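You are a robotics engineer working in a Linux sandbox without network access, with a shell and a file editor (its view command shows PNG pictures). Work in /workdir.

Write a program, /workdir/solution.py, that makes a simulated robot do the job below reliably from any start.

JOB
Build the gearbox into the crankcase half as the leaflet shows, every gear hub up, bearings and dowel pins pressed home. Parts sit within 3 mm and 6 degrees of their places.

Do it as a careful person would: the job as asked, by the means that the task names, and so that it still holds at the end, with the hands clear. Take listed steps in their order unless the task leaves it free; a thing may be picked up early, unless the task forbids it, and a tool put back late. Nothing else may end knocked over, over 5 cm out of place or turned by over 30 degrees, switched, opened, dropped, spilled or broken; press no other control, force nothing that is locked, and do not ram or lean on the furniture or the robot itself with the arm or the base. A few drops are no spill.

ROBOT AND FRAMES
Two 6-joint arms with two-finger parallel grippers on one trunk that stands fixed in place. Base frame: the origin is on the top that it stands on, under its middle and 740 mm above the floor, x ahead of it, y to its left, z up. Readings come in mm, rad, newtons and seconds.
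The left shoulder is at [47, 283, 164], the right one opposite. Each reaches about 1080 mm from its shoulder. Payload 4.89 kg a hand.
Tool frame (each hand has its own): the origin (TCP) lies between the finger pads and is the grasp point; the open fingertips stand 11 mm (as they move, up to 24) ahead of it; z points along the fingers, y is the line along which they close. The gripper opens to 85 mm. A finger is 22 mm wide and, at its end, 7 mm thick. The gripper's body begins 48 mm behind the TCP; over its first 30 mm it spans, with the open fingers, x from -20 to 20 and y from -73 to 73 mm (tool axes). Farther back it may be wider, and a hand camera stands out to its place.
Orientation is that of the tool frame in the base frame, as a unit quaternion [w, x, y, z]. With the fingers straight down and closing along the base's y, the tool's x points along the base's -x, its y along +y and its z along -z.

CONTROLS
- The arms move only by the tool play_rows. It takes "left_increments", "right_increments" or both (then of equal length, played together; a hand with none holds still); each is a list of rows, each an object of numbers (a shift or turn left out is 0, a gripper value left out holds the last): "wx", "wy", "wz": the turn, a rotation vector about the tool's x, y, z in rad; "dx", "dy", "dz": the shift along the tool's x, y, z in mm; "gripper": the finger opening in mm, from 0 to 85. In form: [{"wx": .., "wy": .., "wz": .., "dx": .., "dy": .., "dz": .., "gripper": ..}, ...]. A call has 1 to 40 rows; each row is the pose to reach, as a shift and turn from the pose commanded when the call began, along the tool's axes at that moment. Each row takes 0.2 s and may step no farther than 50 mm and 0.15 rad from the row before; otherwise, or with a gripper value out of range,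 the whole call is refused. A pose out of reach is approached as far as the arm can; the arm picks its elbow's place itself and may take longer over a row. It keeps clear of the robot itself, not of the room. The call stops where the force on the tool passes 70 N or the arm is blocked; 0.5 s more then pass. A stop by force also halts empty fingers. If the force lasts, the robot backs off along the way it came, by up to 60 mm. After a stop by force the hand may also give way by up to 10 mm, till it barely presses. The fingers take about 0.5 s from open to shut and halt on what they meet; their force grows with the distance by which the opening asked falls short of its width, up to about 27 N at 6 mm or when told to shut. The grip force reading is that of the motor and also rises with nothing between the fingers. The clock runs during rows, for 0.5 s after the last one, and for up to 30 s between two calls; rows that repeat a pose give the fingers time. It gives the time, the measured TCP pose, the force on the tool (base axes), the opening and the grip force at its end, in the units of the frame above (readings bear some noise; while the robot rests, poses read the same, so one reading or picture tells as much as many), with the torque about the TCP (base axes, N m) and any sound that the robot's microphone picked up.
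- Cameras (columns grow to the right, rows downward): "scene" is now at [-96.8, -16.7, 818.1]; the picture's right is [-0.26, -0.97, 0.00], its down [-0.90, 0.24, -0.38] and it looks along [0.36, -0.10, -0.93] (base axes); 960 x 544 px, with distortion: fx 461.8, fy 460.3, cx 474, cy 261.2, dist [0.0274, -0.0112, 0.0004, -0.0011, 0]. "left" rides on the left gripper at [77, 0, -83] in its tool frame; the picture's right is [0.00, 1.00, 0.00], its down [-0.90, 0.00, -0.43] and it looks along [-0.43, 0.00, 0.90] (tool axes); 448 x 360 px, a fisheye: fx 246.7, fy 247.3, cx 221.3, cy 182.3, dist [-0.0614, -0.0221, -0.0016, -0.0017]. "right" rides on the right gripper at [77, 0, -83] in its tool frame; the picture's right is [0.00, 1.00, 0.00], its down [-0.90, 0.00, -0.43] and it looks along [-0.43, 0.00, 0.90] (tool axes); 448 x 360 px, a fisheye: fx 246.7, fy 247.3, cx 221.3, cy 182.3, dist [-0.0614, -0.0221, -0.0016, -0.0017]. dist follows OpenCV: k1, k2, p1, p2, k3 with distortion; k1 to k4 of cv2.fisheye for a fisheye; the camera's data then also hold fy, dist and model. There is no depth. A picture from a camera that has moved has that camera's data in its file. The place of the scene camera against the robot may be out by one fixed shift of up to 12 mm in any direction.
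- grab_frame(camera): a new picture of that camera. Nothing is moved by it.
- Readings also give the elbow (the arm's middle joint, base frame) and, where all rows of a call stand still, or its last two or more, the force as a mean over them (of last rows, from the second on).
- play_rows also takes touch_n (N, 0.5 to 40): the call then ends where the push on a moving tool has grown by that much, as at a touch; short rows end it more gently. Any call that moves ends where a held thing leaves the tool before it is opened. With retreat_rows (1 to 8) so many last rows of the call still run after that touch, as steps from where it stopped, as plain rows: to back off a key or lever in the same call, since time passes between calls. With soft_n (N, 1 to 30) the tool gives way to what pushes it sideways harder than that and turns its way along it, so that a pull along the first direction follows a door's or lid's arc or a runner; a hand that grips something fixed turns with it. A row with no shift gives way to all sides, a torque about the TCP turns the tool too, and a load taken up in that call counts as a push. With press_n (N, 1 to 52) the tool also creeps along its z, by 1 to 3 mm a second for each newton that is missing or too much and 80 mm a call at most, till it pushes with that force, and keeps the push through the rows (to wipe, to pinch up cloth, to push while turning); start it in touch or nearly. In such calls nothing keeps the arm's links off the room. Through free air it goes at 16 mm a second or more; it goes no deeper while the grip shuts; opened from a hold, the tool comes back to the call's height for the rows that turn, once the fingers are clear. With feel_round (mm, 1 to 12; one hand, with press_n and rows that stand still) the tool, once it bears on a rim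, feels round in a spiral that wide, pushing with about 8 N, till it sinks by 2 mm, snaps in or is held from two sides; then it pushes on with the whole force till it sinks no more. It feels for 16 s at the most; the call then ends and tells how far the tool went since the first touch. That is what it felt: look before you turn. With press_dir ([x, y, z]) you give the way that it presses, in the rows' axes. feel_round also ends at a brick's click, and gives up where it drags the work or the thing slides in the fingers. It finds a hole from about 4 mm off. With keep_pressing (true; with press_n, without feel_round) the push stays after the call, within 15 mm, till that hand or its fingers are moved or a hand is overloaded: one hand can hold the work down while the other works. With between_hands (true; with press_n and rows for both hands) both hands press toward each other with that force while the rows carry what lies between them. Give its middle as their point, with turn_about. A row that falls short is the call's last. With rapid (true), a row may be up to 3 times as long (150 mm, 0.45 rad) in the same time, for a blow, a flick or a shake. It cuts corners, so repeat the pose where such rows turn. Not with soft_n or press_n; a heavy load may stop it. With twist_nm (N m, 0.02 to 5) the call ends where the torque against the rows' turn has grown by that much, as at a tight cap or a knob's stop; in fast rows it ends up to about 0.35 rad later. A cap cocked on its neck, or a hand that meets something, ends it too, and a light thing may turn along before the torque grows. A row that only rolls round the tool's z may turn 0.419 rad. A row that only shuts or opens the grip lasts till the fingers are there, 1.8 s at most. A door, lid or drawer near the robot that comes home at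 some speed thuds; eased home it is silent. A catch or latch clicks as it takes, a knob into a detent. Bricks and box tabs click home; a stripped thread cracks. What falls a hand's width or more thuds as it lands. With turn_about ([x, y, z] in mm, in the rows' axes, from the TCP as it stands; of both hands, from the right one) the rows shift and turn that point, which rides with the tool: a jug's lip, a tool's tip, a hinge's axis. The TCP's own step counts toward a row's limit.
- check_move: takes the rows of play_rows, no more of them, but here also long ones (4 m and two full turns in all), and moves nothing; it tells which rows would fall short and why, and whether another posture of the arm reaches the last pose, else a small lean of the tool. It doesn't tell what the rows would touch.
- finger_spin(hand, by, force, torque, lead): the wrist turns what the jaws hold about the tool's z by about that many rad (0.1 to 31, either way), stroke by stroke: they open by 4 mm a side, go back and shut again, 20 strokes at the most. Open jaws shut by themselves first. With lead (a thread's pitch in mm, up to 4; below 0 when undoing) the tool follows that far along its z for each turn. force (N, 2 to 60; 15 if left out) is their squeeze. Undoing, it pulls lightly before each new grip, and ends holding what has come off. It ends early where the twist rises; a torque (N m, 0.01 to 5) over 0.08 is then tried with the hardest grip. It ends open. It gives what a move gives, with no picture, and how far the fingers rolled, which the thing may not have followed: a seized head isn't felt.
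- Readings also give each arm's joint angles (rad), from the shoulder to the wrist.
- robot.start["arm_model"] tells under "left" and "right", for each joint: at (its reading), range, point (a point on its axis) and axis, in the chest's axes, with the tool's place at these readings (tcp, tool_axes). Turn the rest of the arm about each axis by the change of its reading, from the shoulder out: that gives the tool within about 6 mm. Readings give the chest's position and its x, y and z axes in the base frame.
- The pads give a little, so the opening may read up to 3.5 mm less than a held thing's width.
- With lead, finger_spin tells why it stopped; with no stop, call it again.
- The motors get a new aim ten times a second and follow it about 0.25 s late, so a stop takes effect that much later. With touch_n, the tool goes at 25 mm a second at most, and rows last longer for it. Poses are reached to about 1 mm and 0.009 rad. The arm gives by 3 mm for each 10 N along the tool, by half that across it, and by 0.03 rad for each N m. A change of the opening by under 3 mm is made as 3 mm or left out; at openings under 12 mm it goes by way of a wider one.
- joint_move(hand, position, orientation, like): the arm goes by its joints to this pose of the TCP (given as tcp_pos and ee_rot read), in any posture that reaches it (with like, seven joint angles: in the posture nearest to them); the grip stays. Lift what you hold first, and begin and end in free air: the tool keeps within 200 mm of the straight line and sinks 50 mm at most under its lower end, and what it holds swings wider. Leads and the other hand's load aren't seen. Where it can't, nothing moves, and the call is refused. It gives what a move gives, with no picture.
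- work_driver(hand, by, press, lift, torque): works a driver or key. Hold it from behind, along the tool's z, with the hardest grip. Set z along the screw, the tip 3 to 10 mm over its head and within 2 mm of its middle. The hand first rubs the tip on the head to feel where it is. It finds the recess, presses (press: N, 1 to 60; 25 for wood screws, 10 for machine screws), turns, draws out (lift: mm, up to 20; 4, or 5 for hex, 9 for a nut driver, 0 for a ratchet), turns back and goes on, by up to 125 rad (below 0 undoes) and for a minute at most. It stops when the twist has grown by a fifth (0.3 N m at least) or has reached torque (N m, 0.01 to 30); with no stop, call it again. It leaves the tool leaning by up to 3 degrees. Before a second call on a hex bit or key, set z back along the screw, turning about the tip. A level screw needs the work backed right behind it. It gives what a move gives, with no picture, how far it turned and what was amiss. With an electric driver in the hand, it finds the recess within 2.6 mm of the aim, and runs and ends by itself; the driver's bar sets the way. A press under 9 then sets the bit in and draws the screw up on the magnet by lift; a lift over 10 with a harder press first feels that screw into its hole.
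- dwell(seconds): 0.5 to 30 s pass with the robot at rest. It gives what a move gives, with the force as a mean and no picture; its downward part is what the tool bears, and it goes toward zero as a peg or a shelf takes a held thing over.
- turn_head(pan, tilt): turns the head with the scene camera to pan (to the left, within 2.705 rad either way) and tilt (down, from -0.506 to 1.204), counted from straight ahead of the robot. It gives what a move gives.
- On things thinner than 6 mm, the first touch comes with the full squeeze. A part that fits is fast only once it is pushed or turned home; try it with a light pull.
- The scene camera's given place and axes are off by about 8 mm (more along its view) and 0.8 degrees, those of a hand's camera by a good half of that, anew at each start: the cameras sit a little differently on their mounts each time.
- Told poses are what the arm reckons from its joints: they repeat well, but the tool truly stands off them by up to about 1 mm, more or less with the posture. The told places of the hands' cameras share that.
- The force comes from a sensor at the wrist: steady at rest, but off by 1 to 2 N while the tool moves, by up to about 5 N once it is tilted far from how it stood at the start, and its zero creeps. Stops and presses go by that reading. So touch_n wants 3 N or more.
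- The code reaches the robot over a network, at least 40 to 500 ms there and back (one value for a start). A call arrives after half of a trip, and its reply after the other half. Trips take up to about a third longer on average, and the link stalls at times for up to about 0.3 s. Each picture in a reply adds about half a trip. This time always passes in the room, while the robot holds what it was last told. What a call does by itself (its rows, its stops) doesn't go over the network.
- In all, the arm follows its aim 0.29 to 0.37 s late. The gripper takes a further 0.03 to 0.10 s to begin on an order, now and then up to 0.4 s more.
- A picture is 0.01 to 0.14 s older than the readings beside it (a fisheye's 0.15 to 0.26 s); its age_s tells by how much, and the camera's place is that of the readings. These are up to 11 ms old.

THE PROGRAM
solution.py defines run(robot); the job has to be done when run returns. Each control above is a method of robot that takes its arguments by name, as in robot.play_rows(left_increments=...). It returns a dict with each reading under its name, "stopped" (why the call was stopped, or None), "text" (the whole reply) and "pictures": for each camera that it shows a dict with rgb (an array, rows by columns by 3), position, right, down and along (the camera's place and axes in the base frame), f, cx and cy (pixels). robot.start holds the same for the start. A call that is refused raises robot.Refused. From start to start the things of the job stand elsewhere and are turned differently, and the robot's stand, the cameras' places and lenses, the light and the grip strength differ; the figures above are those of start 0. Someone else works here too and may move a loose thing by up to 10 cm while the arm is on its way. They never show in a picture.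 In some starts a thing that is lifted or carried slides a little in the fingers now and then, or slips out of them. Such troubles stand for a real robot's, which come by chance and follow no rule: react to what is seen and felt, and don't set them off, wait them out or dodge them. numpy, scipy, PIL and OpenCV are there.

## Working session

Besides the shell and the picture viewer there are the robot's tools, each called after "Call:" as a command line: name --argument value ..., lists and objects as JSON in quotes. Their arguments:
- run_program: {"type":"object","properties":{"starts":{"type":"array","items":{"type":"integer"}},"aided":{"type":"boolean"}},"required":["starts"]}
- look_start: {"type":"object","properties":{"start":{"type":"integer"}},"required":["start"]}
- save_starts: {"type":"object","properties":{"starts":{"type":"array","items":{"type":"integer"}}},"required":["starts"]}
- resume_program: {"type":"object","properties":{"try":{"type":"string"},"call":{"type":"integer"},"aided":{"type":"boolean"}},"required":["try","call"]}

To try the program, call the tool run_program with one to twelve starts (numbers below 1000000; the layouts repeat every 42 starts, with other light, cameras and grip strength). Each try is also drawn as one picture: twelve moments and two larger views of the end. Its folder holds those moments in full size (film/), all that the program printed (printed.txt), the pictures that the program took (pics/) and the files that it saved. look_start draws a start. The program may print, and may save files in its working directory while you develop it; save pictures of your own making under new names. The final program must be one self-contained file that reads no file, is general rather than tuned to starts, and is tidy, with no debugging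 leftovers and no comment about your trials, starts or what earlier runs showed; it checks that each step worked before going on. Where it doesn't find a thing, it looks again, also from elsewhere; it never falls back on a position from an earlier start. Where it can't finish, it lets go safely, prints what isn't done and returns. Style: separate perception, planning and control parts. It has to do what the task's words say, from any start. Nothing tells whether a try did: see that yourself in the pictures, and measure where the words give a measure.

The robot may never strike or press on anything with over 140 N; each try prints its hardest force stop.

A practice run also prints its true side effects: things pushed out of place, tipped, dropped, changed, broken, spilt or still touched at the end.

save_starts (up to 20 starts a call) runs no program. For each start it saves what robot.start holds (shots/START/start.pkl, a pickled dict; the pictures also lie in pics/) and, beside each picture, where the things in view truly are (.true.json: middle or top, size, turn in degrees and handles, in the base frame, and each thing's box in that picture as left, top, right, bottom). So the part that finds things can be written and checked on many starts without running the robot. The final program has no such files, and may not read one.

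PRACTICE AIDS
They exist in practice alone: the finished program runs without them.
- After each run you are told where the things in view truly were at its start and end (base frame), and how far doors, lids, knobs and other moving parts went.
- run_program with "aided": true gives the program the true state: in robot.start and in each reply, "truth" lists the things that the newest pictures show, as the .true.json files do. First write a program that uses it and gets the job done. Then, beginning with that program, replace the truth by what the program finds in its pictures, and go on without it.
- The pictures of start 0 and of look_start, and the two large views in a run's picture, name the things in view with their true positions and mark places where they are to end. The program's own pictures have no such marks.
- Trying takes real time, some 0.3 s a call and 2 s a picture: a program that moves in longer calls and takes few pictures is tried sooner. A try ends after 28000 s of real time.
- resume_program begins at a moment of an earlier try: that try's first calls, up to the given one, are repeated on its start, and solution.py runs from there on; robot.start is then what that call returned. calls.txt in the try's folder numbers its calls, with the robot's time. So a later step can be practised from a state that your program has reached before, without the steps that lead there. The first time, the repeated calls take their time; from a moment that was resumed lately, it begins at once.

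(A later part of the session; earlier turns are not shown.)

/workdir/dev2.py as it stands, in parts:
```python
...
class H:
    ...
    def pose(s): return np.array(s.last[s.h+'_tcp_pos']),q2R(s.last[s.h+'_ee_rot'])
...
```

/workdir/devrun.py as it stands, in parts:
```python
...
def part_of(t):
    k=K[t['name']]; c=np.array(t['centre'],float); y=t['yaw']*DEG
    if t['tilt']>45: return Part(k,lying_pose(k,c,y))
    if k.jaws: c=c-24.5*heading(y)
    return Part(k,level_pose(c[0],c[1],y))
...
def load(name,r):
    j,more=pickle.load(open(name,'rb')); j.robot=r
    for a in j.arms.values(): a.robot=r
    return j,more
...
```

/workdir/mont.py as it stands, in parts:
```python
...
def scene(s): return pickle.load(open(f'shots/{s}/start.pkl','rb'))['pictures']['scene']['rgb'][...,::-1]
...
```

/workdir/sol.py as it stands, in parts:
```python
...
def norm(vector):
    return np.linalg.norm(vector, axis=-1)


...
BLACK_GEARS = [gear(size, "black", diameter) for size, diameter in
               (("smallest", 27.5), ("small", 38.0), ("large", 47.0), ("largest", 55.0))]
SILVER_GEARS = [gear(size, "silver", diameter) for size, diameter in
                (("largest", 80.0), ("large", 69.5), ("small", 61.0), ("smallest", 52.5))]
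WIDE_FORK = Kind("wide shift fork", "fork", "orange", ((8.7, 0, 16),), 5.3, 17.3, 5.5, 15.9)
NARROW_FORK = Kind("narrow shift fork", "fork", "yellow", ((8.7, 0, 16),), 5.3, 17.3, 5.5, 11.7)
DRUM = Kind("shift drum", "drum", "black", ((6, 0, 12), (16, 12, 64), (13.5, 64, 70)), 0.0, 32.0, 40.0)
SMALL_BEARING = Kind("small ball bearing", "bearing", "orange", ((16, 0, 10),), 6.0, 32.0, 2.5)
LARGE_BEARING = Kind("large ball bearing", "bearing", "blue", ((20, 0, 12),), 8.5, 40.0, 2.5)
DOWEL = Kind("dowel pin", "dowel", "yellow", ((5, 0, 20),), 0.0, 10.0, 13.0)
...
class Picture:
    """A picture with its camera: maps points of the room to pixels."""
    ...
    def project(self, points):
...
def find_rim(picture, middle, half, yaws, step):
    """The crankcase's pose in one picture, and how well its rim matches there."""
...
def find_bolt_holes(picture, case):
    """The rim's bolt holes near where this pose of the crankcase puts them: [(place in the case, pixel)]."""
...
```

```bash
cd /workdir && cat runs/016_start36/log.txt | cut -c1-200 | head -150 | grep -v "^   now\|dumped"
```

```text
case {'left': array([205.3,   8.1,   0. ]), 'right': array([204.6,   7.3,   0. ])} 16
smallest black gear right fits True 12.0 56.2
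   grasp dz -0.3 [-0.6  0.4  0.4]
   inhand [-0.1 -0.   0.3] tilt 0 yaw 
   on 84.1 [-0.5 -0.7  0.6] 83.0
   down 35.4 36.3125 [-0.1 -0.2  0.2] 
   => [([0.5, 26.7, 35.0], 135.0, 0, [26.0, 43.0])]
largest silver gear right fits True 4.1 88.7
   grasp dz -0.2 [-2.8  0.9  3.2]
   inhand [-0.6 -0.4 -0.2] tilt 0 yaw 
   on 84.3 [0.6 1.3 0. ] 115.4
   down 35.4 36.3125 [0.8 0.6 1.1] 
   => [([0.3, -25.3, 35.0], 70.0, 0, [26.0, 43.0])]
small black gear right fits True 0.0 121.2
   grasp dz 0.5 [-0.1 -0.1  3.2]
   inhand [ 0.2 -0.4 -0.4] tilt 0 yaw 
   on 84.7 [-0.5  2.3  1.3] 149.4
   down 43.4 43.0 [-0.3 -1.2  3.5] 
   => [([0.5, 26.7, 52.0], 62.0, 0, [43.0, 60.0])]
large silver gear right fits True 0.0 155.4
   grasp dz -0.2 [ 0.3 -0.2  1.7]
   inhand [-0.5 -0.2  0.4] tilt 0 yaw 
   on 84.3 [ 0.2 -0.2  0.1] 183.8
   down 43.1 43.0 [-0.3  3.6  3.3] 
   => [([0.3, -26.3, 52.0], 70.0, 0, [43.0, 60.0])]
wide shift fork left fits True 0.0 189.5
   grasp dz -0.2 [ 0.2 -0.2  0.7]
   inhand [-0.9  0.6  0. ] tilt 0 yaw 0
   on 87.5 [-0.2  0.4  0.5] 221.3
   hub? 61.6 [0.  0.8 0. ]
   down 60.4 53.0 [-0.4  0.4  1.2] 
   => [([25.4, -11.3, 61.0], -150.0, 2, [52.0, 71.0])]
large black gear right fits True 0.0 227.3
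   grasp dz 0.3 [ 0.4 -0.1  2. ]
   inhand [ 0.3 -0.5  0.4] tilt 0 yaw 
   on 84.4 [0.7 0.5 0.1] 260.9
   down 60.6 60.0 [-0.3 -0.2  1.1] 
   => [([0.5, 26.7, 69.0], 70.0, 0, [60.0, 77.0])]
small silver gear right fits False 6.0 265.9
   grasp dz -0.2 [-0.2  0.7  1.9]
small silver gear right fits True 0.0 292.5
   grasp dz 0.2 [-1.5  0.8  2.6]
   inhand [-0.2 -0.1  0.4] tilt 0 yaw 
   on 84.4 [-0.5 -0.4 -0.1] 317.6
   down 60.4 60.0 [-0.8 -0.7  0.7] 
   => [([0.3, -25.3, 69.0], -49.0, 0, [60.0, 77.0])]
narrow shift fork left fits True 0.0 322.6
   grasp dz 0.1 [-0.2 -0.3  0.1]
   inhand [-0.4 -0.2  0.1] tilt 0 yaw 0
   on 86.7 [ 0.4 -0.4  0.2] 360.1
   hub? 79.9 [ 0.2 -2.7  1.4]
   down 75.6 70.0 [ 0.5 -0.8  0.3] 
   => [([26.4, 12.7, 84.0], 150.0, 3, [74.0, 94.0])]
largest black gear right fits True 0.5 366.0
  TROUBLE the left arm has no way there
largest black gear right fits True 0.5 381.8
  TROUBLE the left arm has no way there
largest black gear right fits True 0.5 394.5
  TROUBLE the left arm has no way there
largest black gear right fits True 0.5 406.3
  TROUBLE the left arm has no way there
smallest silver gear right fits True 0.0 419.9
   [230] r n2 [372.1, -165.1, 33.9] F [0.3, -0.9, -1.5] w 30.0 t 431.1 stopped in row 1 (right hand): the force on the tool passed its limit at 70 N (the readings are from 
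   grasp dz 0.2 [ 0.2  0.1 -0.8]
   inhand [-0.3 -0.3 -0. ] tilt 0 yaw 
      lean 84.0 [0.6 0.2] [-0.1  3.9  1.5]
   on 84.7 [-0.1  0.   0. ] 453.7
   down 77.7 77.0 [-0.5  0.1  0.3] 
   => [([0.3, -25.3, 86.0], 0.0, 0, [77.0, 94.0])]
shift drum right fits True 0.0 458.1
   grasp dz 0.5 [ 0.4 -1.3  0.1]
   inhand [-0.5  0.2  0.2] tilt 1 yaw 
   on 28.0 [0.2 1.2 0. ] 491.1
   down 23.3 24.0 [ 0.   0.9 -0.1] 
   lean 23.2 [-2.  -0.9 10.4] 
   => [([75.4, 0.5, 58.0], -119.0, 0, [23.0, 93.0])]
small ball bearing right fits True 0.0 498.5
   grasp dz -0.5 [-0.2  0.2  0.5]
   inhand [ 0.2 -0.3 -0.5] tilt 0 yaw 
   on 101.2 [0.3 0.9 0.8] 520.8
   down 96.1 94.0 [-0.4  0.2  2.3] 
   lean 96.0 [-1.3 -1.1  8.9] 
      press 105.1 [-3.2 -5.  29.2] snap
      press 105.0 [-4.6 -5.4 37.7] 
      press 105.0 [-4.7 -6.2 40.3] 
   [299] r n4 [204.3, 34.0, 152.8] F [-0.3, -0.9, -1.2] w 15.5 t 538.8 stopped in row 4 (right hand): the held thing left the tool; the commanded pose is now the measured  
   => [([0.5, 26.7, 100.0], -70.0, 0, [95.0, 105.0])]
large ball bearing right fits True 0.0 538.8
   grasp dz 0.1 [ 0.2  0.3 -0.1]
   inhand [-0.8  0.  -0.1] tilt 0 yaw 
   on 101.0 [ 0.3  0.2 -0.7] 561.6
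   down 96.5 94.0 [-0.1  0.6  0.8] 
   lean 96.4 [-1.1 -0.9  8.5] 
      press 106.9 [-4.  -8.  30.3] snap
      press 106.9 [ -3.4 -10.2  37.8] 
   [326] r n1 [204.8, -18.1, 131.3] F [-0.7, -0.2, 4.2] w 20.9 t 580.2 stopped in row 1 (right hand): the held thing left the tool; the commanded pose is now the measured  
      press 107.0 [-0.5  0.1  5.7] 
      press 106.9 [-3.6 -7.3 35. ] 
      press 106.9 [-4.8 -9.8 40.5] 
   [329] r n4 [204.2, -18.7, 158.5] F [-0.1, -0.6, -0.8] w 23.7 t 584.9 stopped in row 4 (right hand): the held thing left the tool; the commanded pose is now the measured  
   => [([0.3, -25.3, 101.0], 70.0, 0, [95.0, 107.0])]
dowel pin right fits True 2.0 584.9
   grasp dz 0.3 [0.6 0.6 0.4]
  TROUBLE the grip on the dowel pin is not right
dowel pin right fits True 2.0 603.0
  TROUBLE the right arm has no way there
dowel pin right fits True 2.0 607.4
  TROUBLE the right arm has no way there
dowel pin right fits True 2.0 612.5
  TROUBLE the right arm has no way there
dowel pin right fits True 2.0 617.4
  TROUBLE the right arm has no way there
dowel pin right fits True 2.0 622.4
  TROUBLE the right arm has no way there
dowel pin right fits True 2.0 627.3
```

```bash
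cd /workdir && for s in 9 16 23 31; do echo == $s; grep -n "TROUBLE\|NOT THR\|inhand\|\[[0-9]*\] [lr] n" runs/016_start$s/log.txt | cut -c1-170 | awk '!s[$0]++' | head -34; done
```

```text
== 9
5:   inhand [0.4 0.3 0.1] tilt 1 yaw 
12:   inhand [ 0.2 -0.1 -0. ] tilt 0 yaw 
19:   inhand [ 1.3  0.7 -0.8] tilt 0 yaw 
26:   inhand [-0.8 -0.9 -0.3] tilt 0 yaw 
33:   inhand [ 0.2 -0.1 -0.1] tilt 0 yaw 0
41:   inhand [ 0.4  0.9 -0.7] tilt 0 yaw 
48:   inhand [-0.5 -0.2 -0.2] tilt 0 yaw 
55:   inhand [ 0.4 -1.5 -0.2] tilt 1 yaw -5
64:   inhand [-0.4 -0.3  0.2] tilt 1 yaw 
71:   inhand [ 0.6  1.  -1. ] tilt 0 yaw 
80:   inhand [ 0.2  0.1 -0. ] tilt 0 yaw 
88:   inhand [-0.8  0.3 -0.3] tilt 0 yaw 
95:   [312] l n4 [253.8, 185.2, 156.3] F [0.2, 0.2, -0.6] w 17.5 t 536.5 stopped in row 4 (left hand): the held thing left the tool; the commanded pose is now the measure
100:   inhand [-0.9 -0.1 -0.3] tilt 0 yaw 
106:   [343] l n4 [254.1, 131.8, 156.4] F [0.0, 0.6, 0.8] w 23.1 t 589.8 stopped in row 4 (left hand): the held thing left the tool; the commanded pose is now the measure
111:  TROUBLE the grip on the dowel pin is not right
115:  TROUBLE the dowel pin lies otherwise than thought
119:  TROUBLE the dowel pin lies otherwise than thought
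123:  TROUBLE the dowel pin lies otherwise than thought
128:  TROUBLE the dowel pin lies otherwise than thought
132:  TROUBLE the dowel pin lies otherwise than thought
136:  TROUBLE the dowel pin lies otherwise than thought
140:  TROUBLE the dowel pin lies otherwise than thought
== 16
5:   inhand [ 0.1  0.3 -0.3] tilt 0 yaw 
13:   inhand [0.9 0.1 3.2] tilt 0 yaw 
20:   inhand [-0.3  0.  -0.3] tilt 0 yaw 
27:   inhand [ 0.6  0.1 -0.3] tilt 0 yaw 
34:   inhand [-1.3 -0.2 -0.2] tilt 0 yaw 0
42:  TROUBLE the large black gear is not where it was
47:   inhand [-0.1  0.6 -0.5] tilt 0 yaw 
54:   inhand [-0.2 -0.2 -0. ] tilt 0 yaw 
61:   inhand [-0.2  0.1 -0. ] tilt 0 yaw -2
69:   inhand [-0.4 -0.4 -0.9] tilt 0 yaw 
76:   inhand [ 0.7 -0.4 -0.1] tilt 0 yaw 
83:   inhand [-0.1 -0.3 -0. ] tilt 0 yaw 
91:   inhand [ 0.  -0.4  0.4] tilt 0 yaw 
98:   [308] r n4 [255.9, 184.9, 133.5] F [-1.3, 0.4, 0.9] w 19.2 t 591.9 stopped in row 2 (right hand): the held thing left the tool; the commanded pose is now the measur
103:   inhand [ 0.2 -0.1  0.6] tilt 0 yaw 
111:   [343] l n4 [254.5, 132.4, 156.7] F [-0.3, -0.1, -0.2] w 22.8 t 651.6 stopped in row 4 (left hand): the held thing left the tool; the commanded pose is now the meas
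116:  TROUBLE the grip on the dowel pin is not right
121:  TROUBLE the grip on the dowel pin is not right
126:  TROUBLE the grip on the dowel pin is not right
131:  TROUBLE the grip on the dowel pin is not right
137:  TROUBLE the grip on the dowel pin is not right
142:  TROUBLE the grip on the dowel pin is not right
147:  TROUBLE the grip on the dowel pin is not right
152:  TROUBLE the grip on the dowel pin is not right
== 23
5:   inhand [ 0.   0.3 -0.8] tilt 0 yaw 
12:   inhand [ 0.4 -0.1  0.2] tilt 0 yaw 
19:   inhand [0.7 0.2 0.1] tilt 0 yaw 
26:   inhand [0.8 0.5 0.1] tilt 0 yaw 
33:   inhand [-0.9 -0.1  0.3] tilt 0 yaw 1
41:   inhand [1.2 0.4 0.3] tilt 1 yaw 
48:   inhand [ 0.5 -0.4 -0.5] tilt 0 yaw 
55:   inhand [-0.1 -0.4 -0. ] tilt 0 yaw 0
63:   inhand [ 0.1 -0.2  0.4] tilt 0 yaw 
70:   inhand [ 0.9  0.1 -0.6] tilt 0 yaw 
77:   inhand [ 0.7  0.3 -0.1] tilt 0 yaw 
85:   inhand [ 0.2 -0.5 -0.1] tilt 0 yaw 
91:   [291] l n4 [304.1, 234.7, 152.0] F [0.1, -0.1, -0.8] w 17.6 t 528.9 stopped in row 4 (left hand): the held thing left the tool; the commanded pose is now the measur
96:   inhand [ 0.7  0.4 -0.2] tilt 0 yaw 
102:   [319] l n4 [304.2, 182.7, 157.4] F [-0.4, 0.0, -0.3] w 23.2 t 571.2 stopped in row 4 (left hand): the held thing left the tool; the commanded pose is now the measu
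107:  TROUBLE the grip on the dowel pin is not right
112:  TROUBLE the grip on the dowel pin is not right
117:  TROUBLE the grip on the dowel pin is not right
122:  TROUBLE the grip on the dowel pin is not right
128:  TROUBLE the grip on the dowel pin is not right
133:  TROUBLE the grip on the dowel pin is not right
138:  TROUBLE the grip on the dowel pin is not right
143:  TROUBLE the grip on the dowel pin is not right
== 31
6:   inhand [-0.2 -0.3 -0.1] tilt 0 yaw 
13:   inhand [ 0.1  0.9 -0.1] tilt 0 yaw 
20:   inhand [-0.2 -0.2  0.1] tilt 0 yaw 
27:   inhand [-1.  -0.7 -0. ] tilt 0 yaw 
34:   inhand [ 0.6 -0.  -0.1] tilt 0 yaw 0
42:   inhand [-0.4 -0.4  0.1] tilt 0 yaw 
50:   inhand [-0.4  0.6 -0.3] tilt 0 yaw 
57:   inhand [0.  0.1 0.1] tilt 0 yaw -1
65:   inhand [ 0.6  0.3 -0.3] tilt 0 yaw 
72:   inhand [ 0.5  0.5 -0.2] tilt 1 yaw 
81:   inhand [ 0.1 -0.1 -0.2] tilt 0 yaw 
91:   inhand [-0.6 -0.4 -0.2] tilt 0 yaw 
102:   inhand [ 0.4  0.4 -0.3] tilt 0 yaw 
108:   [349] l n4 [256.1, 82.4, 159.3] F [0.4, 0.4, -0.2] w 23.2 t 699.9 stopped in row 4 (left hand): the held thing left the tool; the commanded pose is now the measure
113:  TROUBLE the grip on the dowel pin is not right
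118:  TROUBLE the grip on the dowel pin is not right
123:  TROUBLE the grip on the dowel pin is not right
128:  TROUBLE the grip on the dowel pin is not right
134:  TROUBLE the grip on the dowel pin is not right
139:  TROUBLE the grip on the dowel pin is not right
144:  TROUBLE the grip on the dowel pin is not right
149:  TROUBLE the grip on the dowel pin is not right
```

```bash
cd /workdir && ls runs/016_start23 runs/016_start23/film | head -60; sed -n 103,112p runs/016_start23/log.txt | cut -c1-250; sed -n 318,336p runs/016_start23/calls.txt | cut -c1-400; sed -n 108,116p runs/016_start9/log.txt | cut -c1-250;  sed -n 226,233p runs/016_start36/calls.txt | cut -c1-600
```

```text
runs/016_start23:
calls.txt
film
film.png
job_0.pkl
job_1.pkl
job_10.pkl
job_11.pkl
job_12.pkl
job_13.pkl
job_14.pkl
job_15.pkl
job_2.pkl
job_3.pkl
job_4.pkl
job_5.pkl
job_6.pkl
job_7.pkl
job_8.pkl
job_9.pkl
log.txt
pics
printed.txt
shots.pkl
solution.py

runs/016_start23/film:
00_0s.png
01_33s.png
02_71s.png
03_96s.png
04_138s.png
05_208s.png
06_297s.png
07_419s.png
08_582s.png
09_621s.png
10_671s.png
11_707s.png
   => [([0.1, -26.1, 101.0], 69.0, 0, [95.0, 107.0])]
dumped job_13.pkl after call 320
dowel pin left fits True 2.0 571.2
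   grasp dz -0.1 [-0.1 -0.2 -0.2]
  TROUBLE the grip on the dowel pin is not right
   now [([240.2, 272.6, 5.0], 109.0, 90, [0.0, 10.0]), ([-80.9, 315.6, 5.0], -129.0, 90, [0.0, 10.0])]
   now [([240.2, 272.6, 5.0], 109.0, 90, [0.0, 10.0]), ([-80.9, 315.6, 5.0], -129.0, 90, [0.0, 10.0])]
dowel pin left fits True 2.0 588.7
   grasp dz -0.2 [ 0.3  0.2 -0.4]
  TROUBLE the grip on the dowel pin is not right
318 569.8 s play_rows
319 571.2 s play_rows
320 571.3 s grab_frame
321 576.2 s play_rows
322 576.4 s grab_frame
323 578.1 s play_rows
324 578.2 s grab_frame
325 579.3 s play_rows
326 580.3 s play_rows
327 582.3 s play_rows
328 583.7 s play_rows
329 585.1 s play_rows
330 586.5 s play_rows
331 588.7 s play_rows
332 588.9 s grab_frame
333 589.2 s grab_frame
334 592.2 s play_rows
335 592.4 s grab_frame
336 594.1 s play_rows
dumped job_13.pkl after call 344
dowel pin left fits True 2.0 589.8
   grasp dz -0.4 [-0.2  0.   0.1]
  TROUBLE the grip on the dowel pin is not right
   now [([-11.6, 286.6, 5.0], -72.0, 90, [-1.0, 11.0])]
   now [([-11.6, 286.6, 5.0], -72.0, 90, [-1.0, 11.0])]
dowel pin left fits True 2.0 606.6
  TROUBLE the dowel pin lies otherwise than thought
   now [([-11.6, 286.6, 5.0], -72.0, 90, [-1.0, 11.0])]
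226 425.7 s grab_frame
227 426.7 s play_rows
228 428.6 s play_rows
229 430.2 s play_rows
230 431.1 s play_rows
231 433.1 s play_rows
232 438.0 s play_rows
233 439.5 s play_rows
```

```bash
cd /workdir && python - <<'E'
import pickle,numpy as np,cv2
shots,extra=pickle.load(open('runs/016_start23/shots.pkl','rb'))
ims=[]
for s in shots:
    if s['call'] in (322,324,332,335,337):
        print(s['call'],s['cam'],s['tag'],[ (t['name'],t['centre'],t['yaw'],t['tilt'],t.get('size')) for t in s['truth'] if 'dowel' in t['name']], s['state']['left_width'])
        if s['cam']!='scene': ims.append(cv2.resize(np.array(s['data']['rgb'])[:,:,::-1],None,fx=2,fy=2,interpolation=cv2.INTER_CUBIC))
cv2.imwrite('v/a.png',np.vstack([np.hstack(ims[:2]),np.hstack(ims[2:4])]))
E
```

```text
322 left look dowel pin [('dowel pin', [546.0, 480.0, 5.0], 109.0, 90, [10.0, 10.0, 20.0]), ('dowel pin', [225.0, 524.0, 5.0], -129.0, 90, [10.0, 10.0, 20.0])] 28.3
324 left look dowel pin [('dowel pin', [546.0, 480.0, 5.0], 109.0, 90, [10.0, 10.0, 20.0])] 28.3
332 left lost [('dowel pin', [546.0, 480.0, 5.0], 109.0, 90, [10.0, 10.0, 20.0]), ('dowel pin', [225.0, 524.0, 5.0], -129.0, 90, [10.0, 10.0, 20.0])] 28.0
335 left look dowel pin [('dowel pin', [546.0, 480.0, 5.0], 109.0, 90, [10.0, 10.0, 20.0]), ('dowel pin', [225.0, 524.0, 5.0], -129.0, 90, [10.0, 10.0, 20.0])] 28.0
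337 left look dowel pin [('dowel pin', [546.0, 480.0, 5.0], 109.0, 90, [10.0, 10.0, 20.0]), ('dowel pin', [225.0, 524.0, 5.0], -129.0, 90, [10.0, 10.0, 20.0])] 28.0
```

View /workdir/v/a.png

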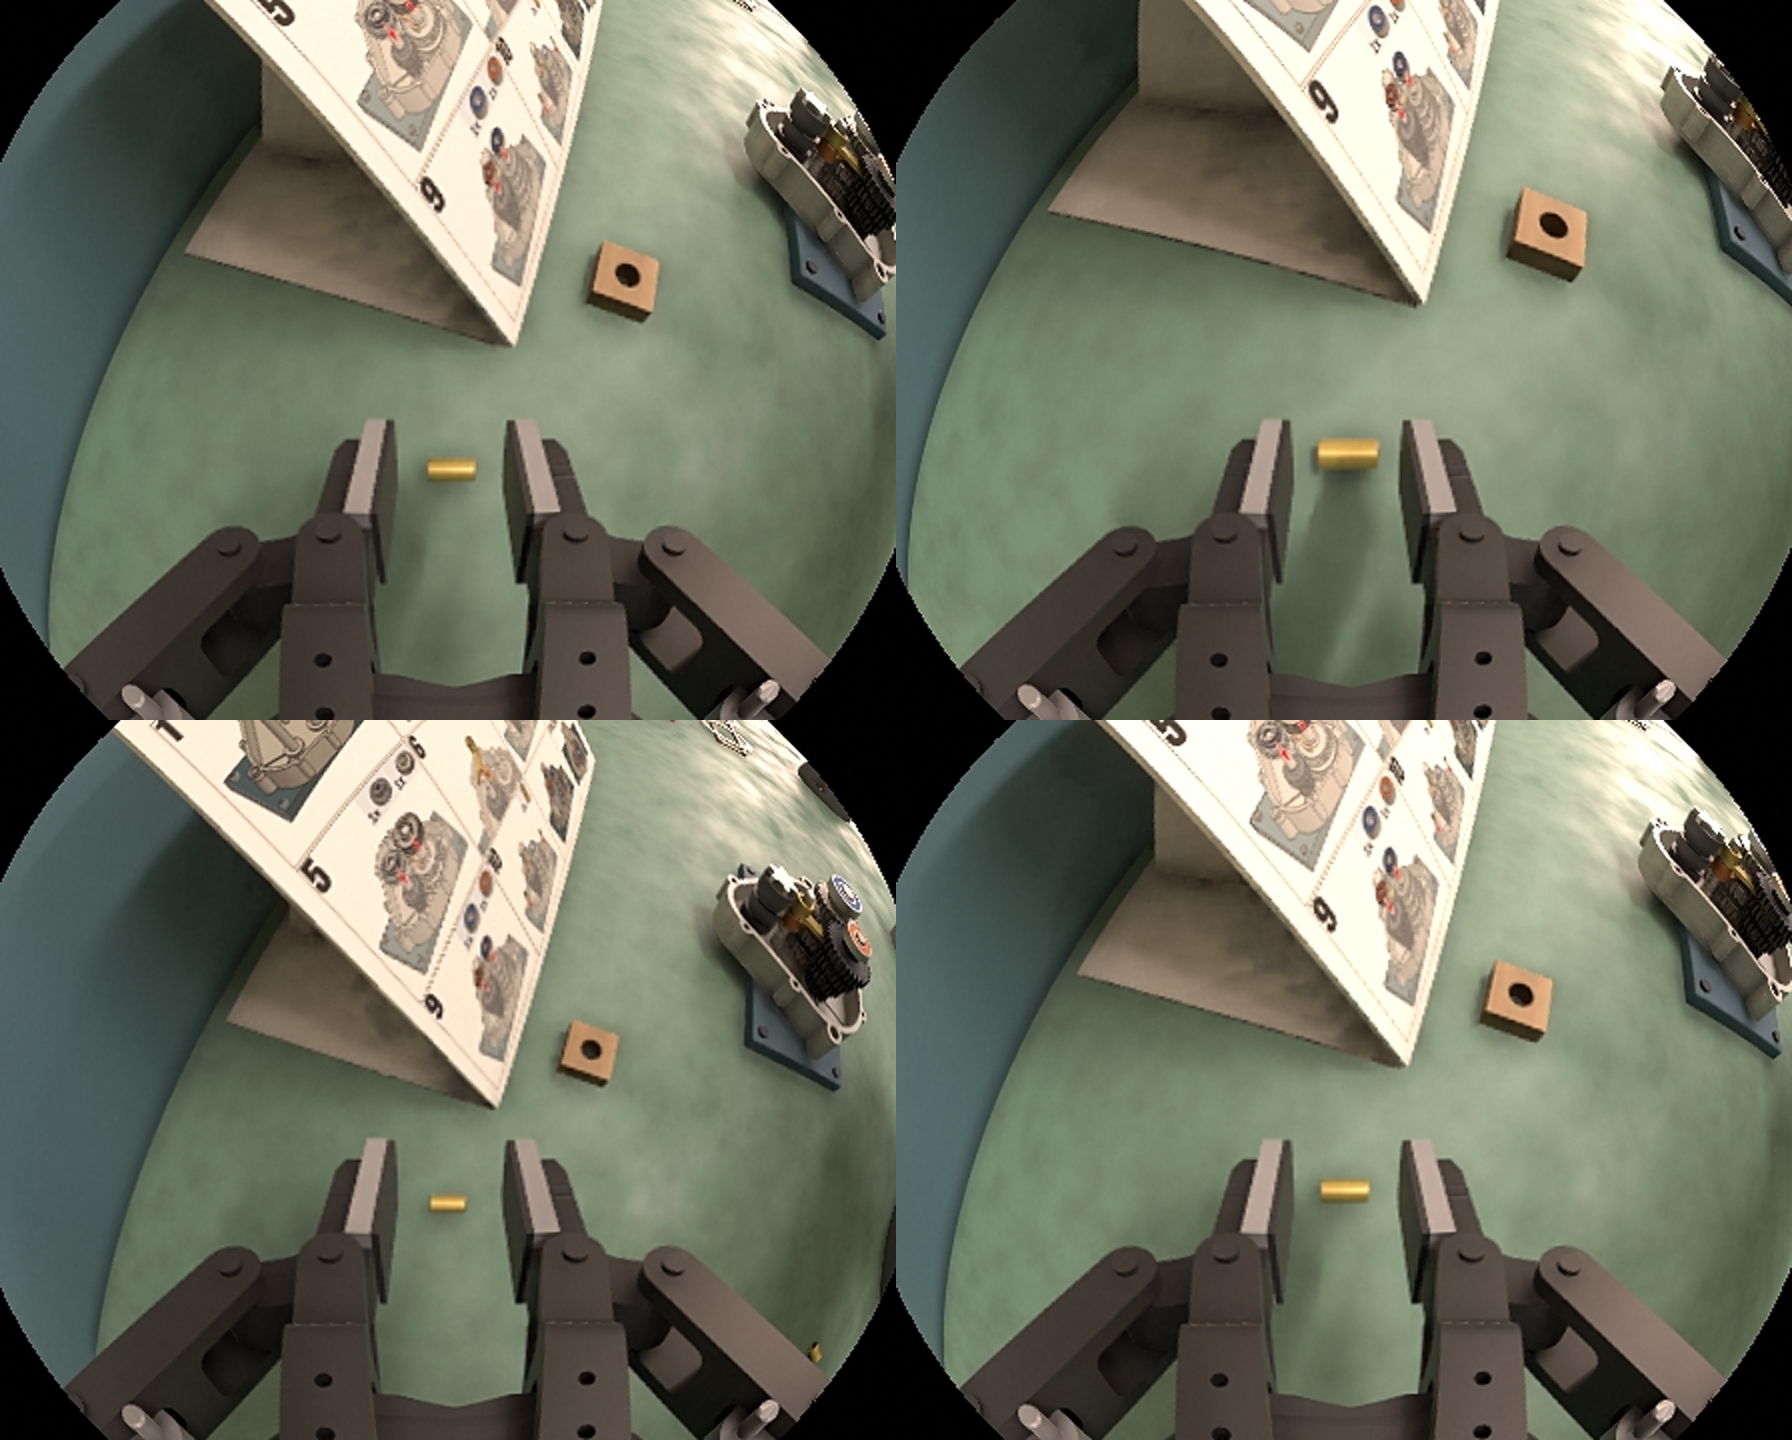

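```bash
cd /workdir
sed -i 's/lying_pose(k,c,y))/lying_pose(k,c,y-90*DEG))/' devrun.py
python - <<'E'
import json,glob,collections
C=collections.Counter()
for f in glob.glob('shots/*/pics/*scene.true.json')+glob.glob('shots/*/*scene.true.json'):
    d=json.load(open(f))
    th=d if isinstance(d,list) else d.get('things',d)
    for t in th: C[(t['name'],t.get('tilt'))]+=1
for k,v in sorted(C.items(),key=str): print(k,v)
E
cat > crops.py <<'E'
import sys,pickle,glob
from devrun import *
def crops(runs,names,tag='look',size=56,zoom=3,which=1):
    rows=[]
    for run in runs:
        shots,_=pickle.load(open(f'runs/{run}/shots.pkl','rb')); row=[]
        for n in names:
            ss=[s for s in shots if s['tag']==f'{tag} {n}' and s['cam']!='scene' and any(t['name']==n for t in s['truth'])]
            im=np.zeros((2*size*zoom,2*size*zoom,3),np.uint8)
            if ss:
                s=ss[min(which,len(ss)-1)]; p=Picture(s['data'],s['cam'])
                t=min([t for t in s['truth'] if t['name']==n],key=lambda t:norm(np.array(t['centre'])-p.pose.p))
                u=p.project(np.array(t['centre'],float))
                im=cv2.resize(cv2.getRectSubPix(np.array(s['data']['rgb']),(2*size,2*size),tuple(map(float,u))),None,fx=zoom,fy=zoom,interpolation=cv2.INTER_CUBIC)[:,:,::-1]
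            row.append(im)
        rows.append(np.hstack(row))
    return np.vstack(rows)
if __name__=='__main__':
    runs=['016_start9','016_start16','016_start23','016_start31','016_start36']
    cv2.imwrite('v/a.png',crops(runs,[k.name for k in BLACK_GEARS[::3]+SILVER_GEARS[::3]]+[DRUM.name],size=64,zoom=3))
    cv2.imwrite('v/b.png',crops(runs,[k.name for k in (WIDE_FORK,NARROW_FORK,SMALL_BEARING,LARGE_BEARING,DOWEL)],size=64,zoom=3))
E
python crops.py
```

```text
('bright steel plate', 0) 1
('dowel pin', 90) 88
('gearbox leaflet', 0) 41
('large ball bearing', 0) 44
('large black gear', 0) 44
('large silver gear', 0) 44
('largest black gear', 0) 44
('largest silver gear', 0) 44
('narrow shift fork', 0) 44
('red spring', 0) 2
('shift drum', 0) 42
('shift drum', 90) 2
('small ball bearing', 0) 44
('small black gear', 0) 44
('small silver gear', 0) 44
('smallest black gear', 0) 44
('smallest silver gear', 0) 44
('wide shift fork', 0) 44
```

View /workdir/v/a.png

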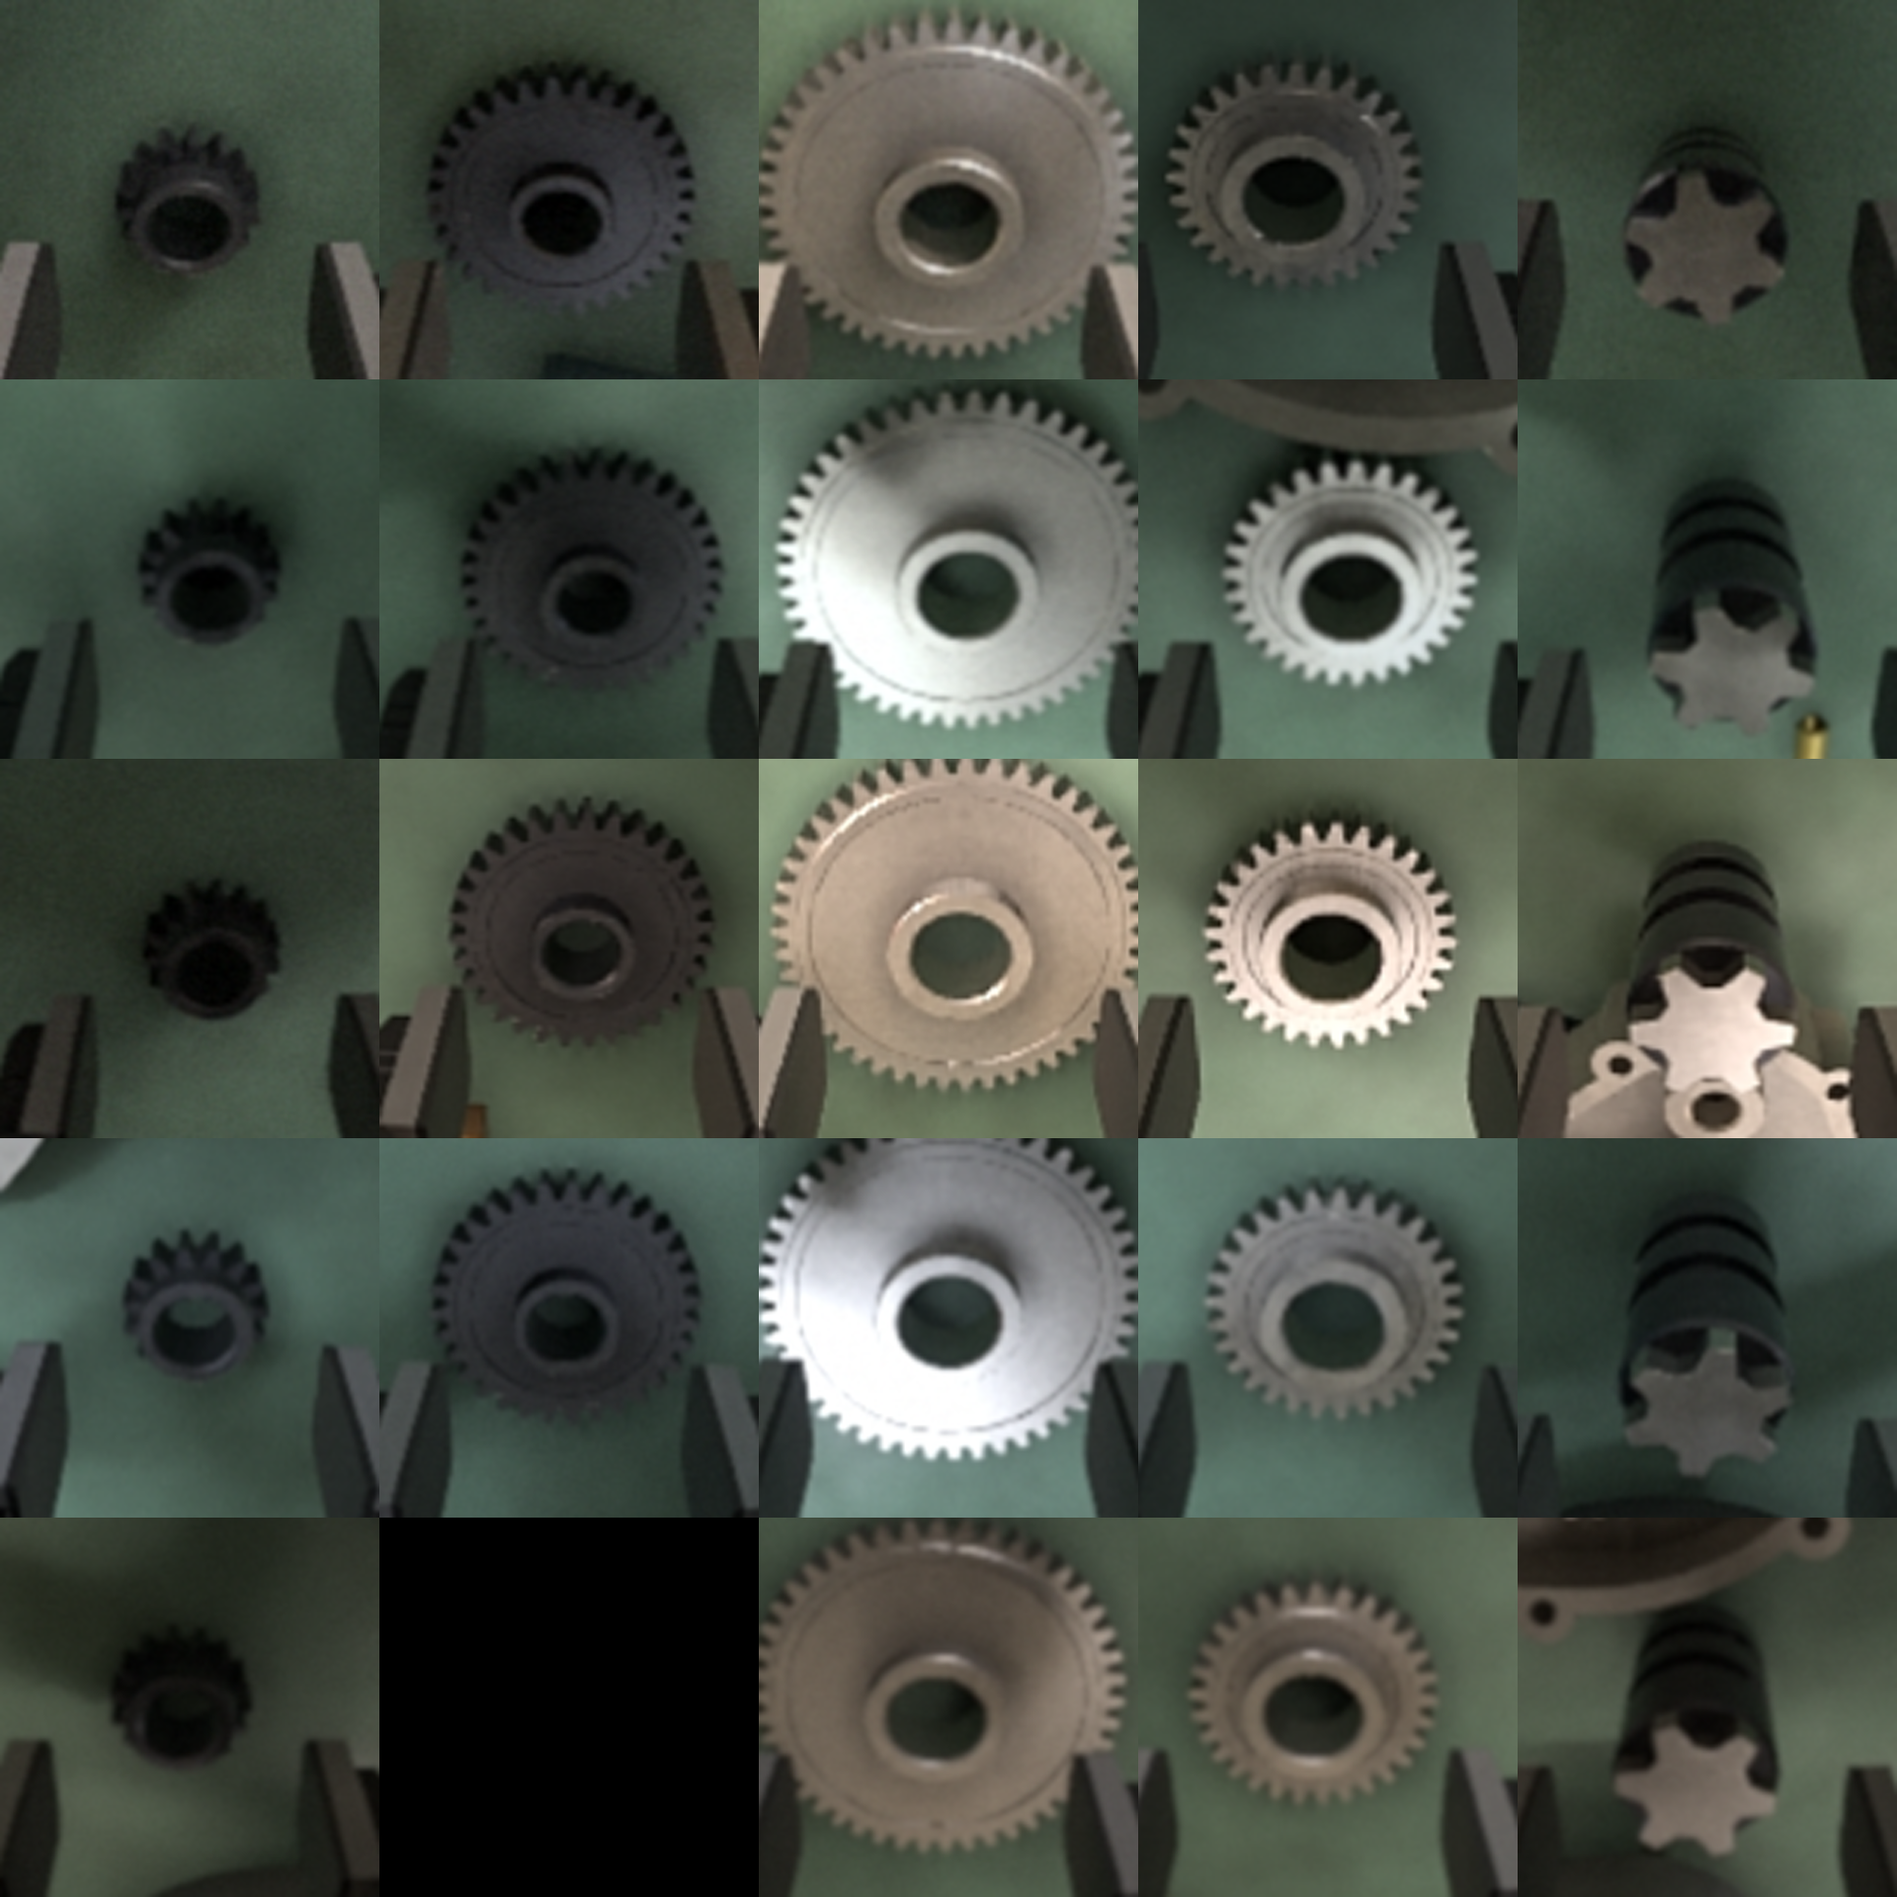

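View /workdir/v/b.png

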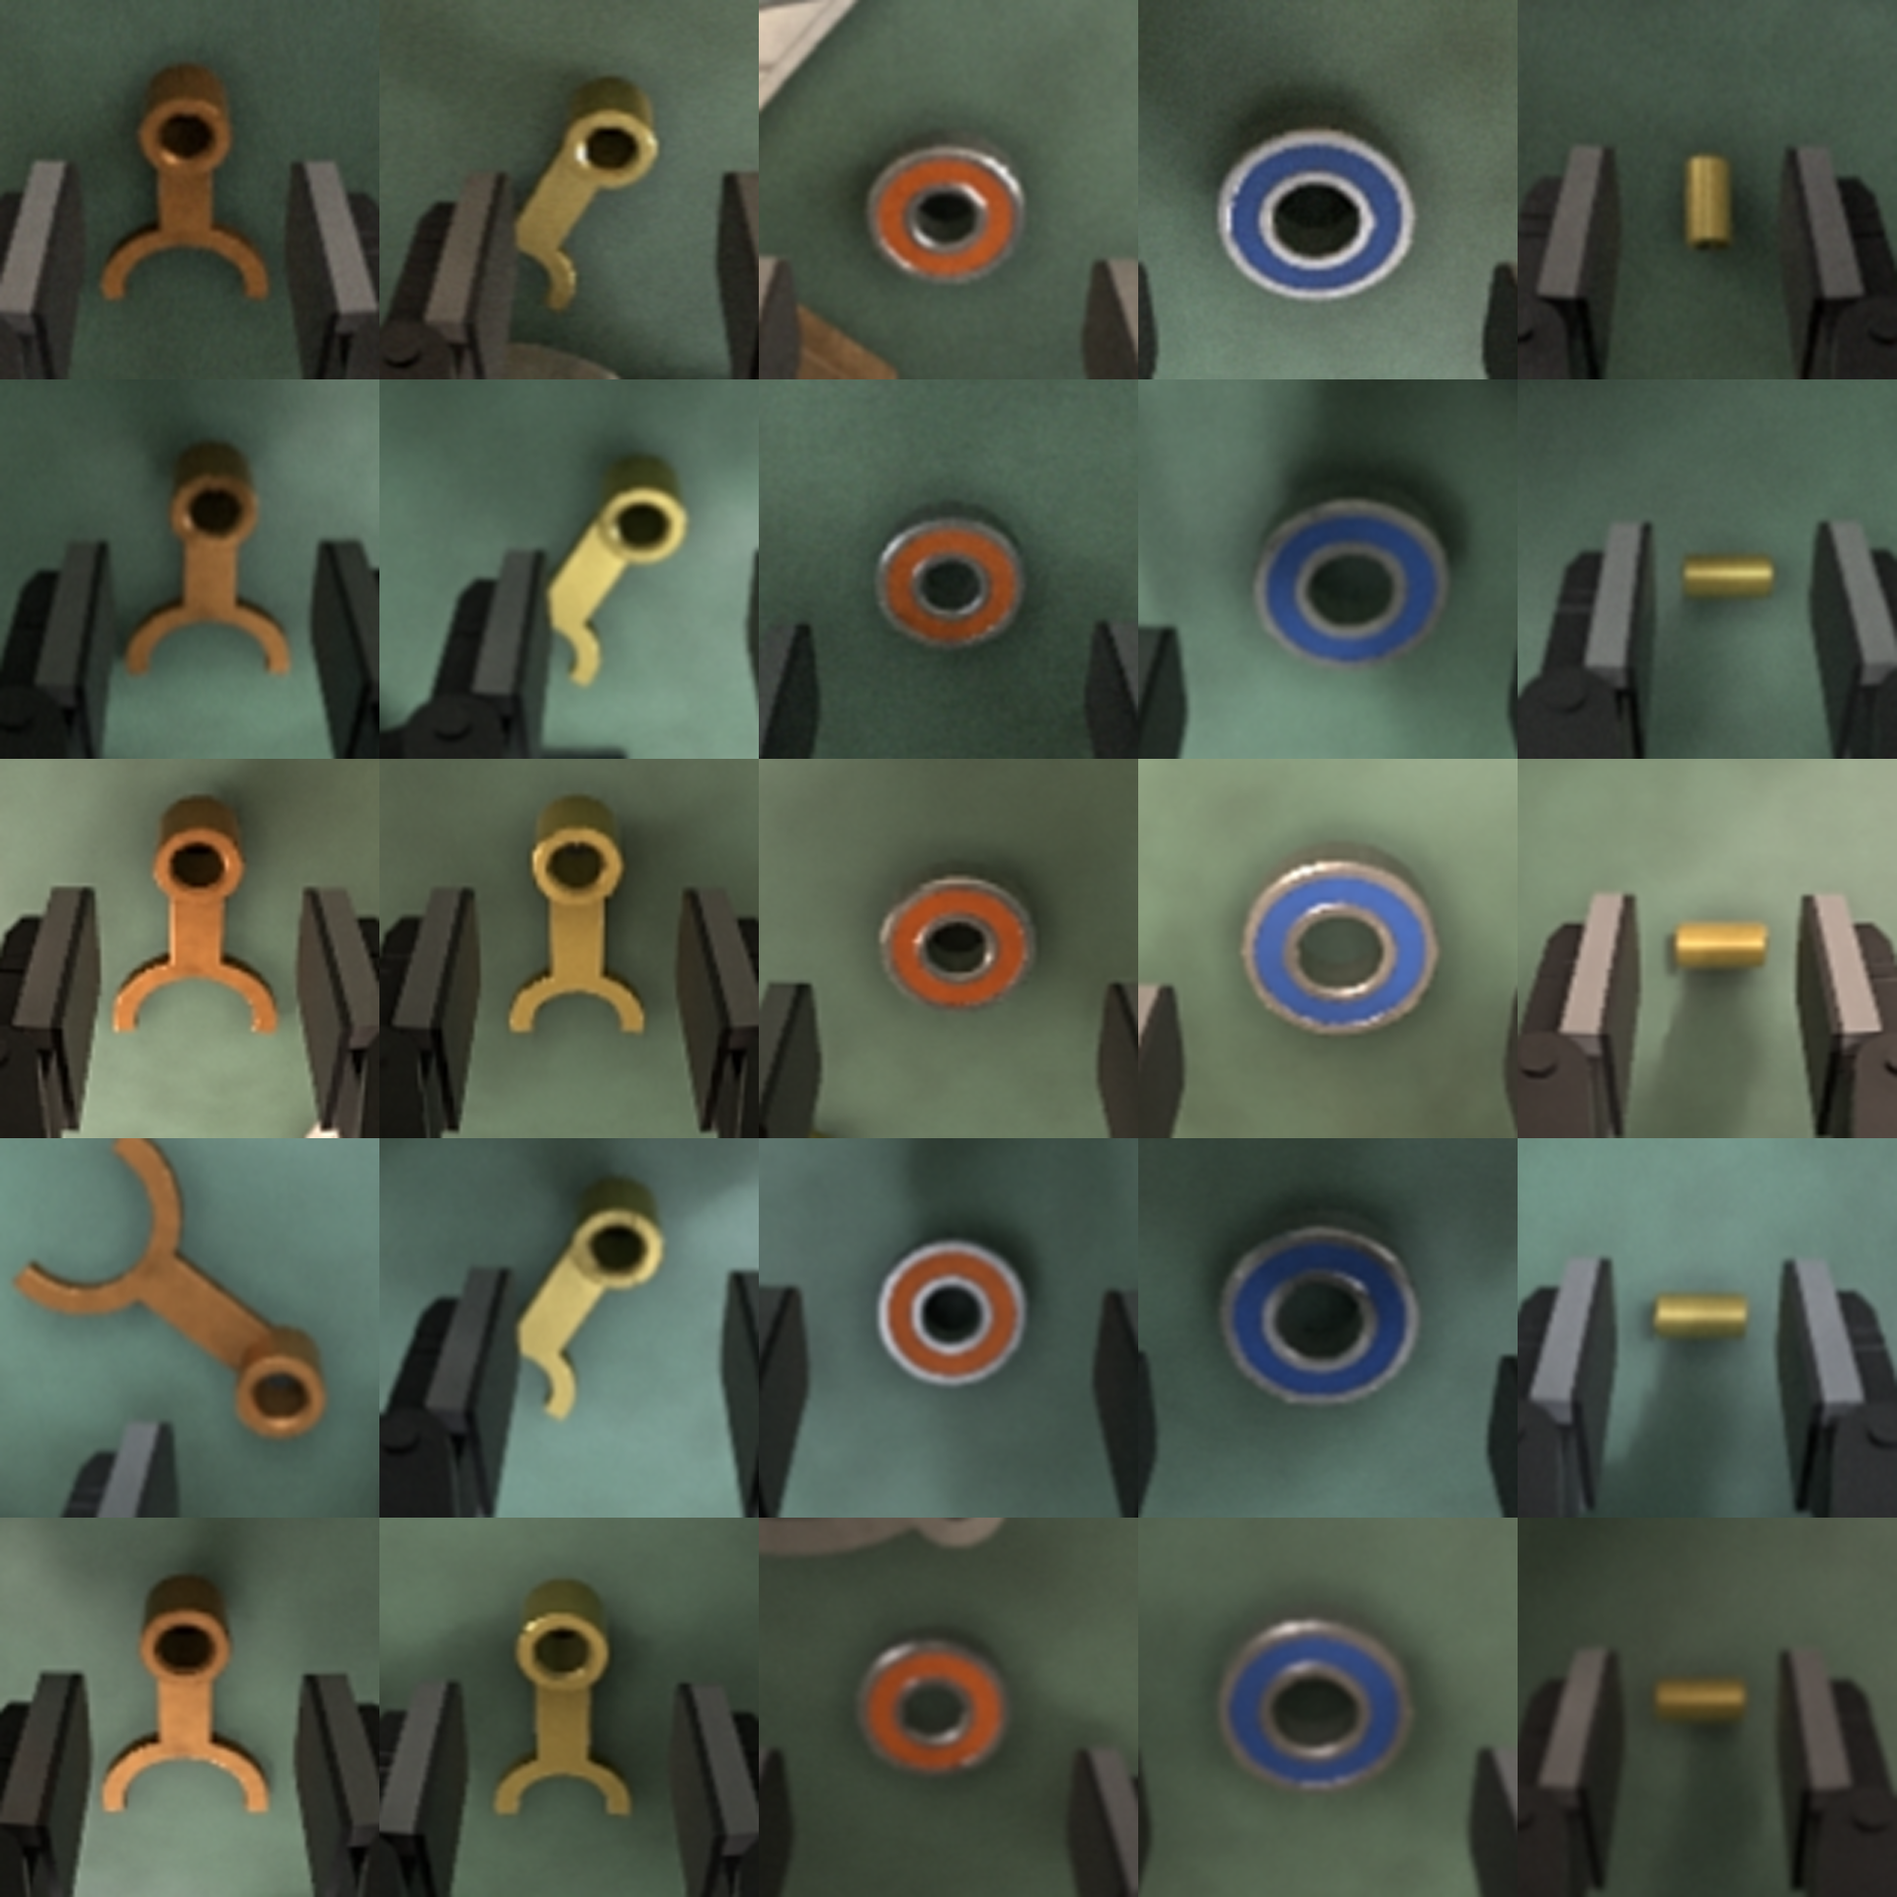

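```bash
cd /workdir && cat runs/016_start2/log.txt | head; python - <<'E'
import pickle
from devrun import *
shots,extra=pickle.load(open('runs/016_start2/shots.pkl','rb'))
j,_=load('runs/016_start2/job_0.pkl',None)
print(j.room.case.p,j.room.case.yaw)
ims=[]
for s in shots:
    if s['tag']=='cal':
        p=Picture(s['data'],s['cam'])
        sc,pose=find_rim(p,j.room.case.p,30,[j.room.case.yaw],1.0)
        print(s['cam'],round(sc,2),pose.p.round(1),len(find_bolt_holes(p,pose)))
        ims.append(np.array(s['data']['rgb'])[:,:,::-1])
cv2.imwrite('v/a.png',np.vstack([np.hstack(ims[:4]),np.hstack(ims[5:9])]))
E
```

```text
left the crankcase's rim is not seen well enough
right the crankcase's rim is not seen well enough
case {} 16
dumped job_0.pkl after call 26
Traceback (most recent call last):
  File "/workdir/devrun.py", line 76, in run
    try: extra=f(r)
               ~^^^
  File "solution.py", line 7, in run
    j.do_step(step); j.dump(f'job_{i+1}.pkl')
[252.07039645 154.47890243   0.        ] 0.0
left 0.17 [258.  155.8   0. ] 2
left 0.24 [257.4 163.7   0. ] 3
left 0.2 [252.  165.3   0. ] 0
left 0.27 [249.3 154.3   0. ] 4
left 0.18 [251.1 149.7   0. ] 1
right 0.56 [256.7 162.4   0. ] 2
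right 0.65 [258.9 156.1   0. ] 1
right 0.63 [254.6 153.2   0. ] 5
right 0.7 [249.7 155.5   0. ] 3
right 0.63 [250.8 162.2   0. ] 1
```

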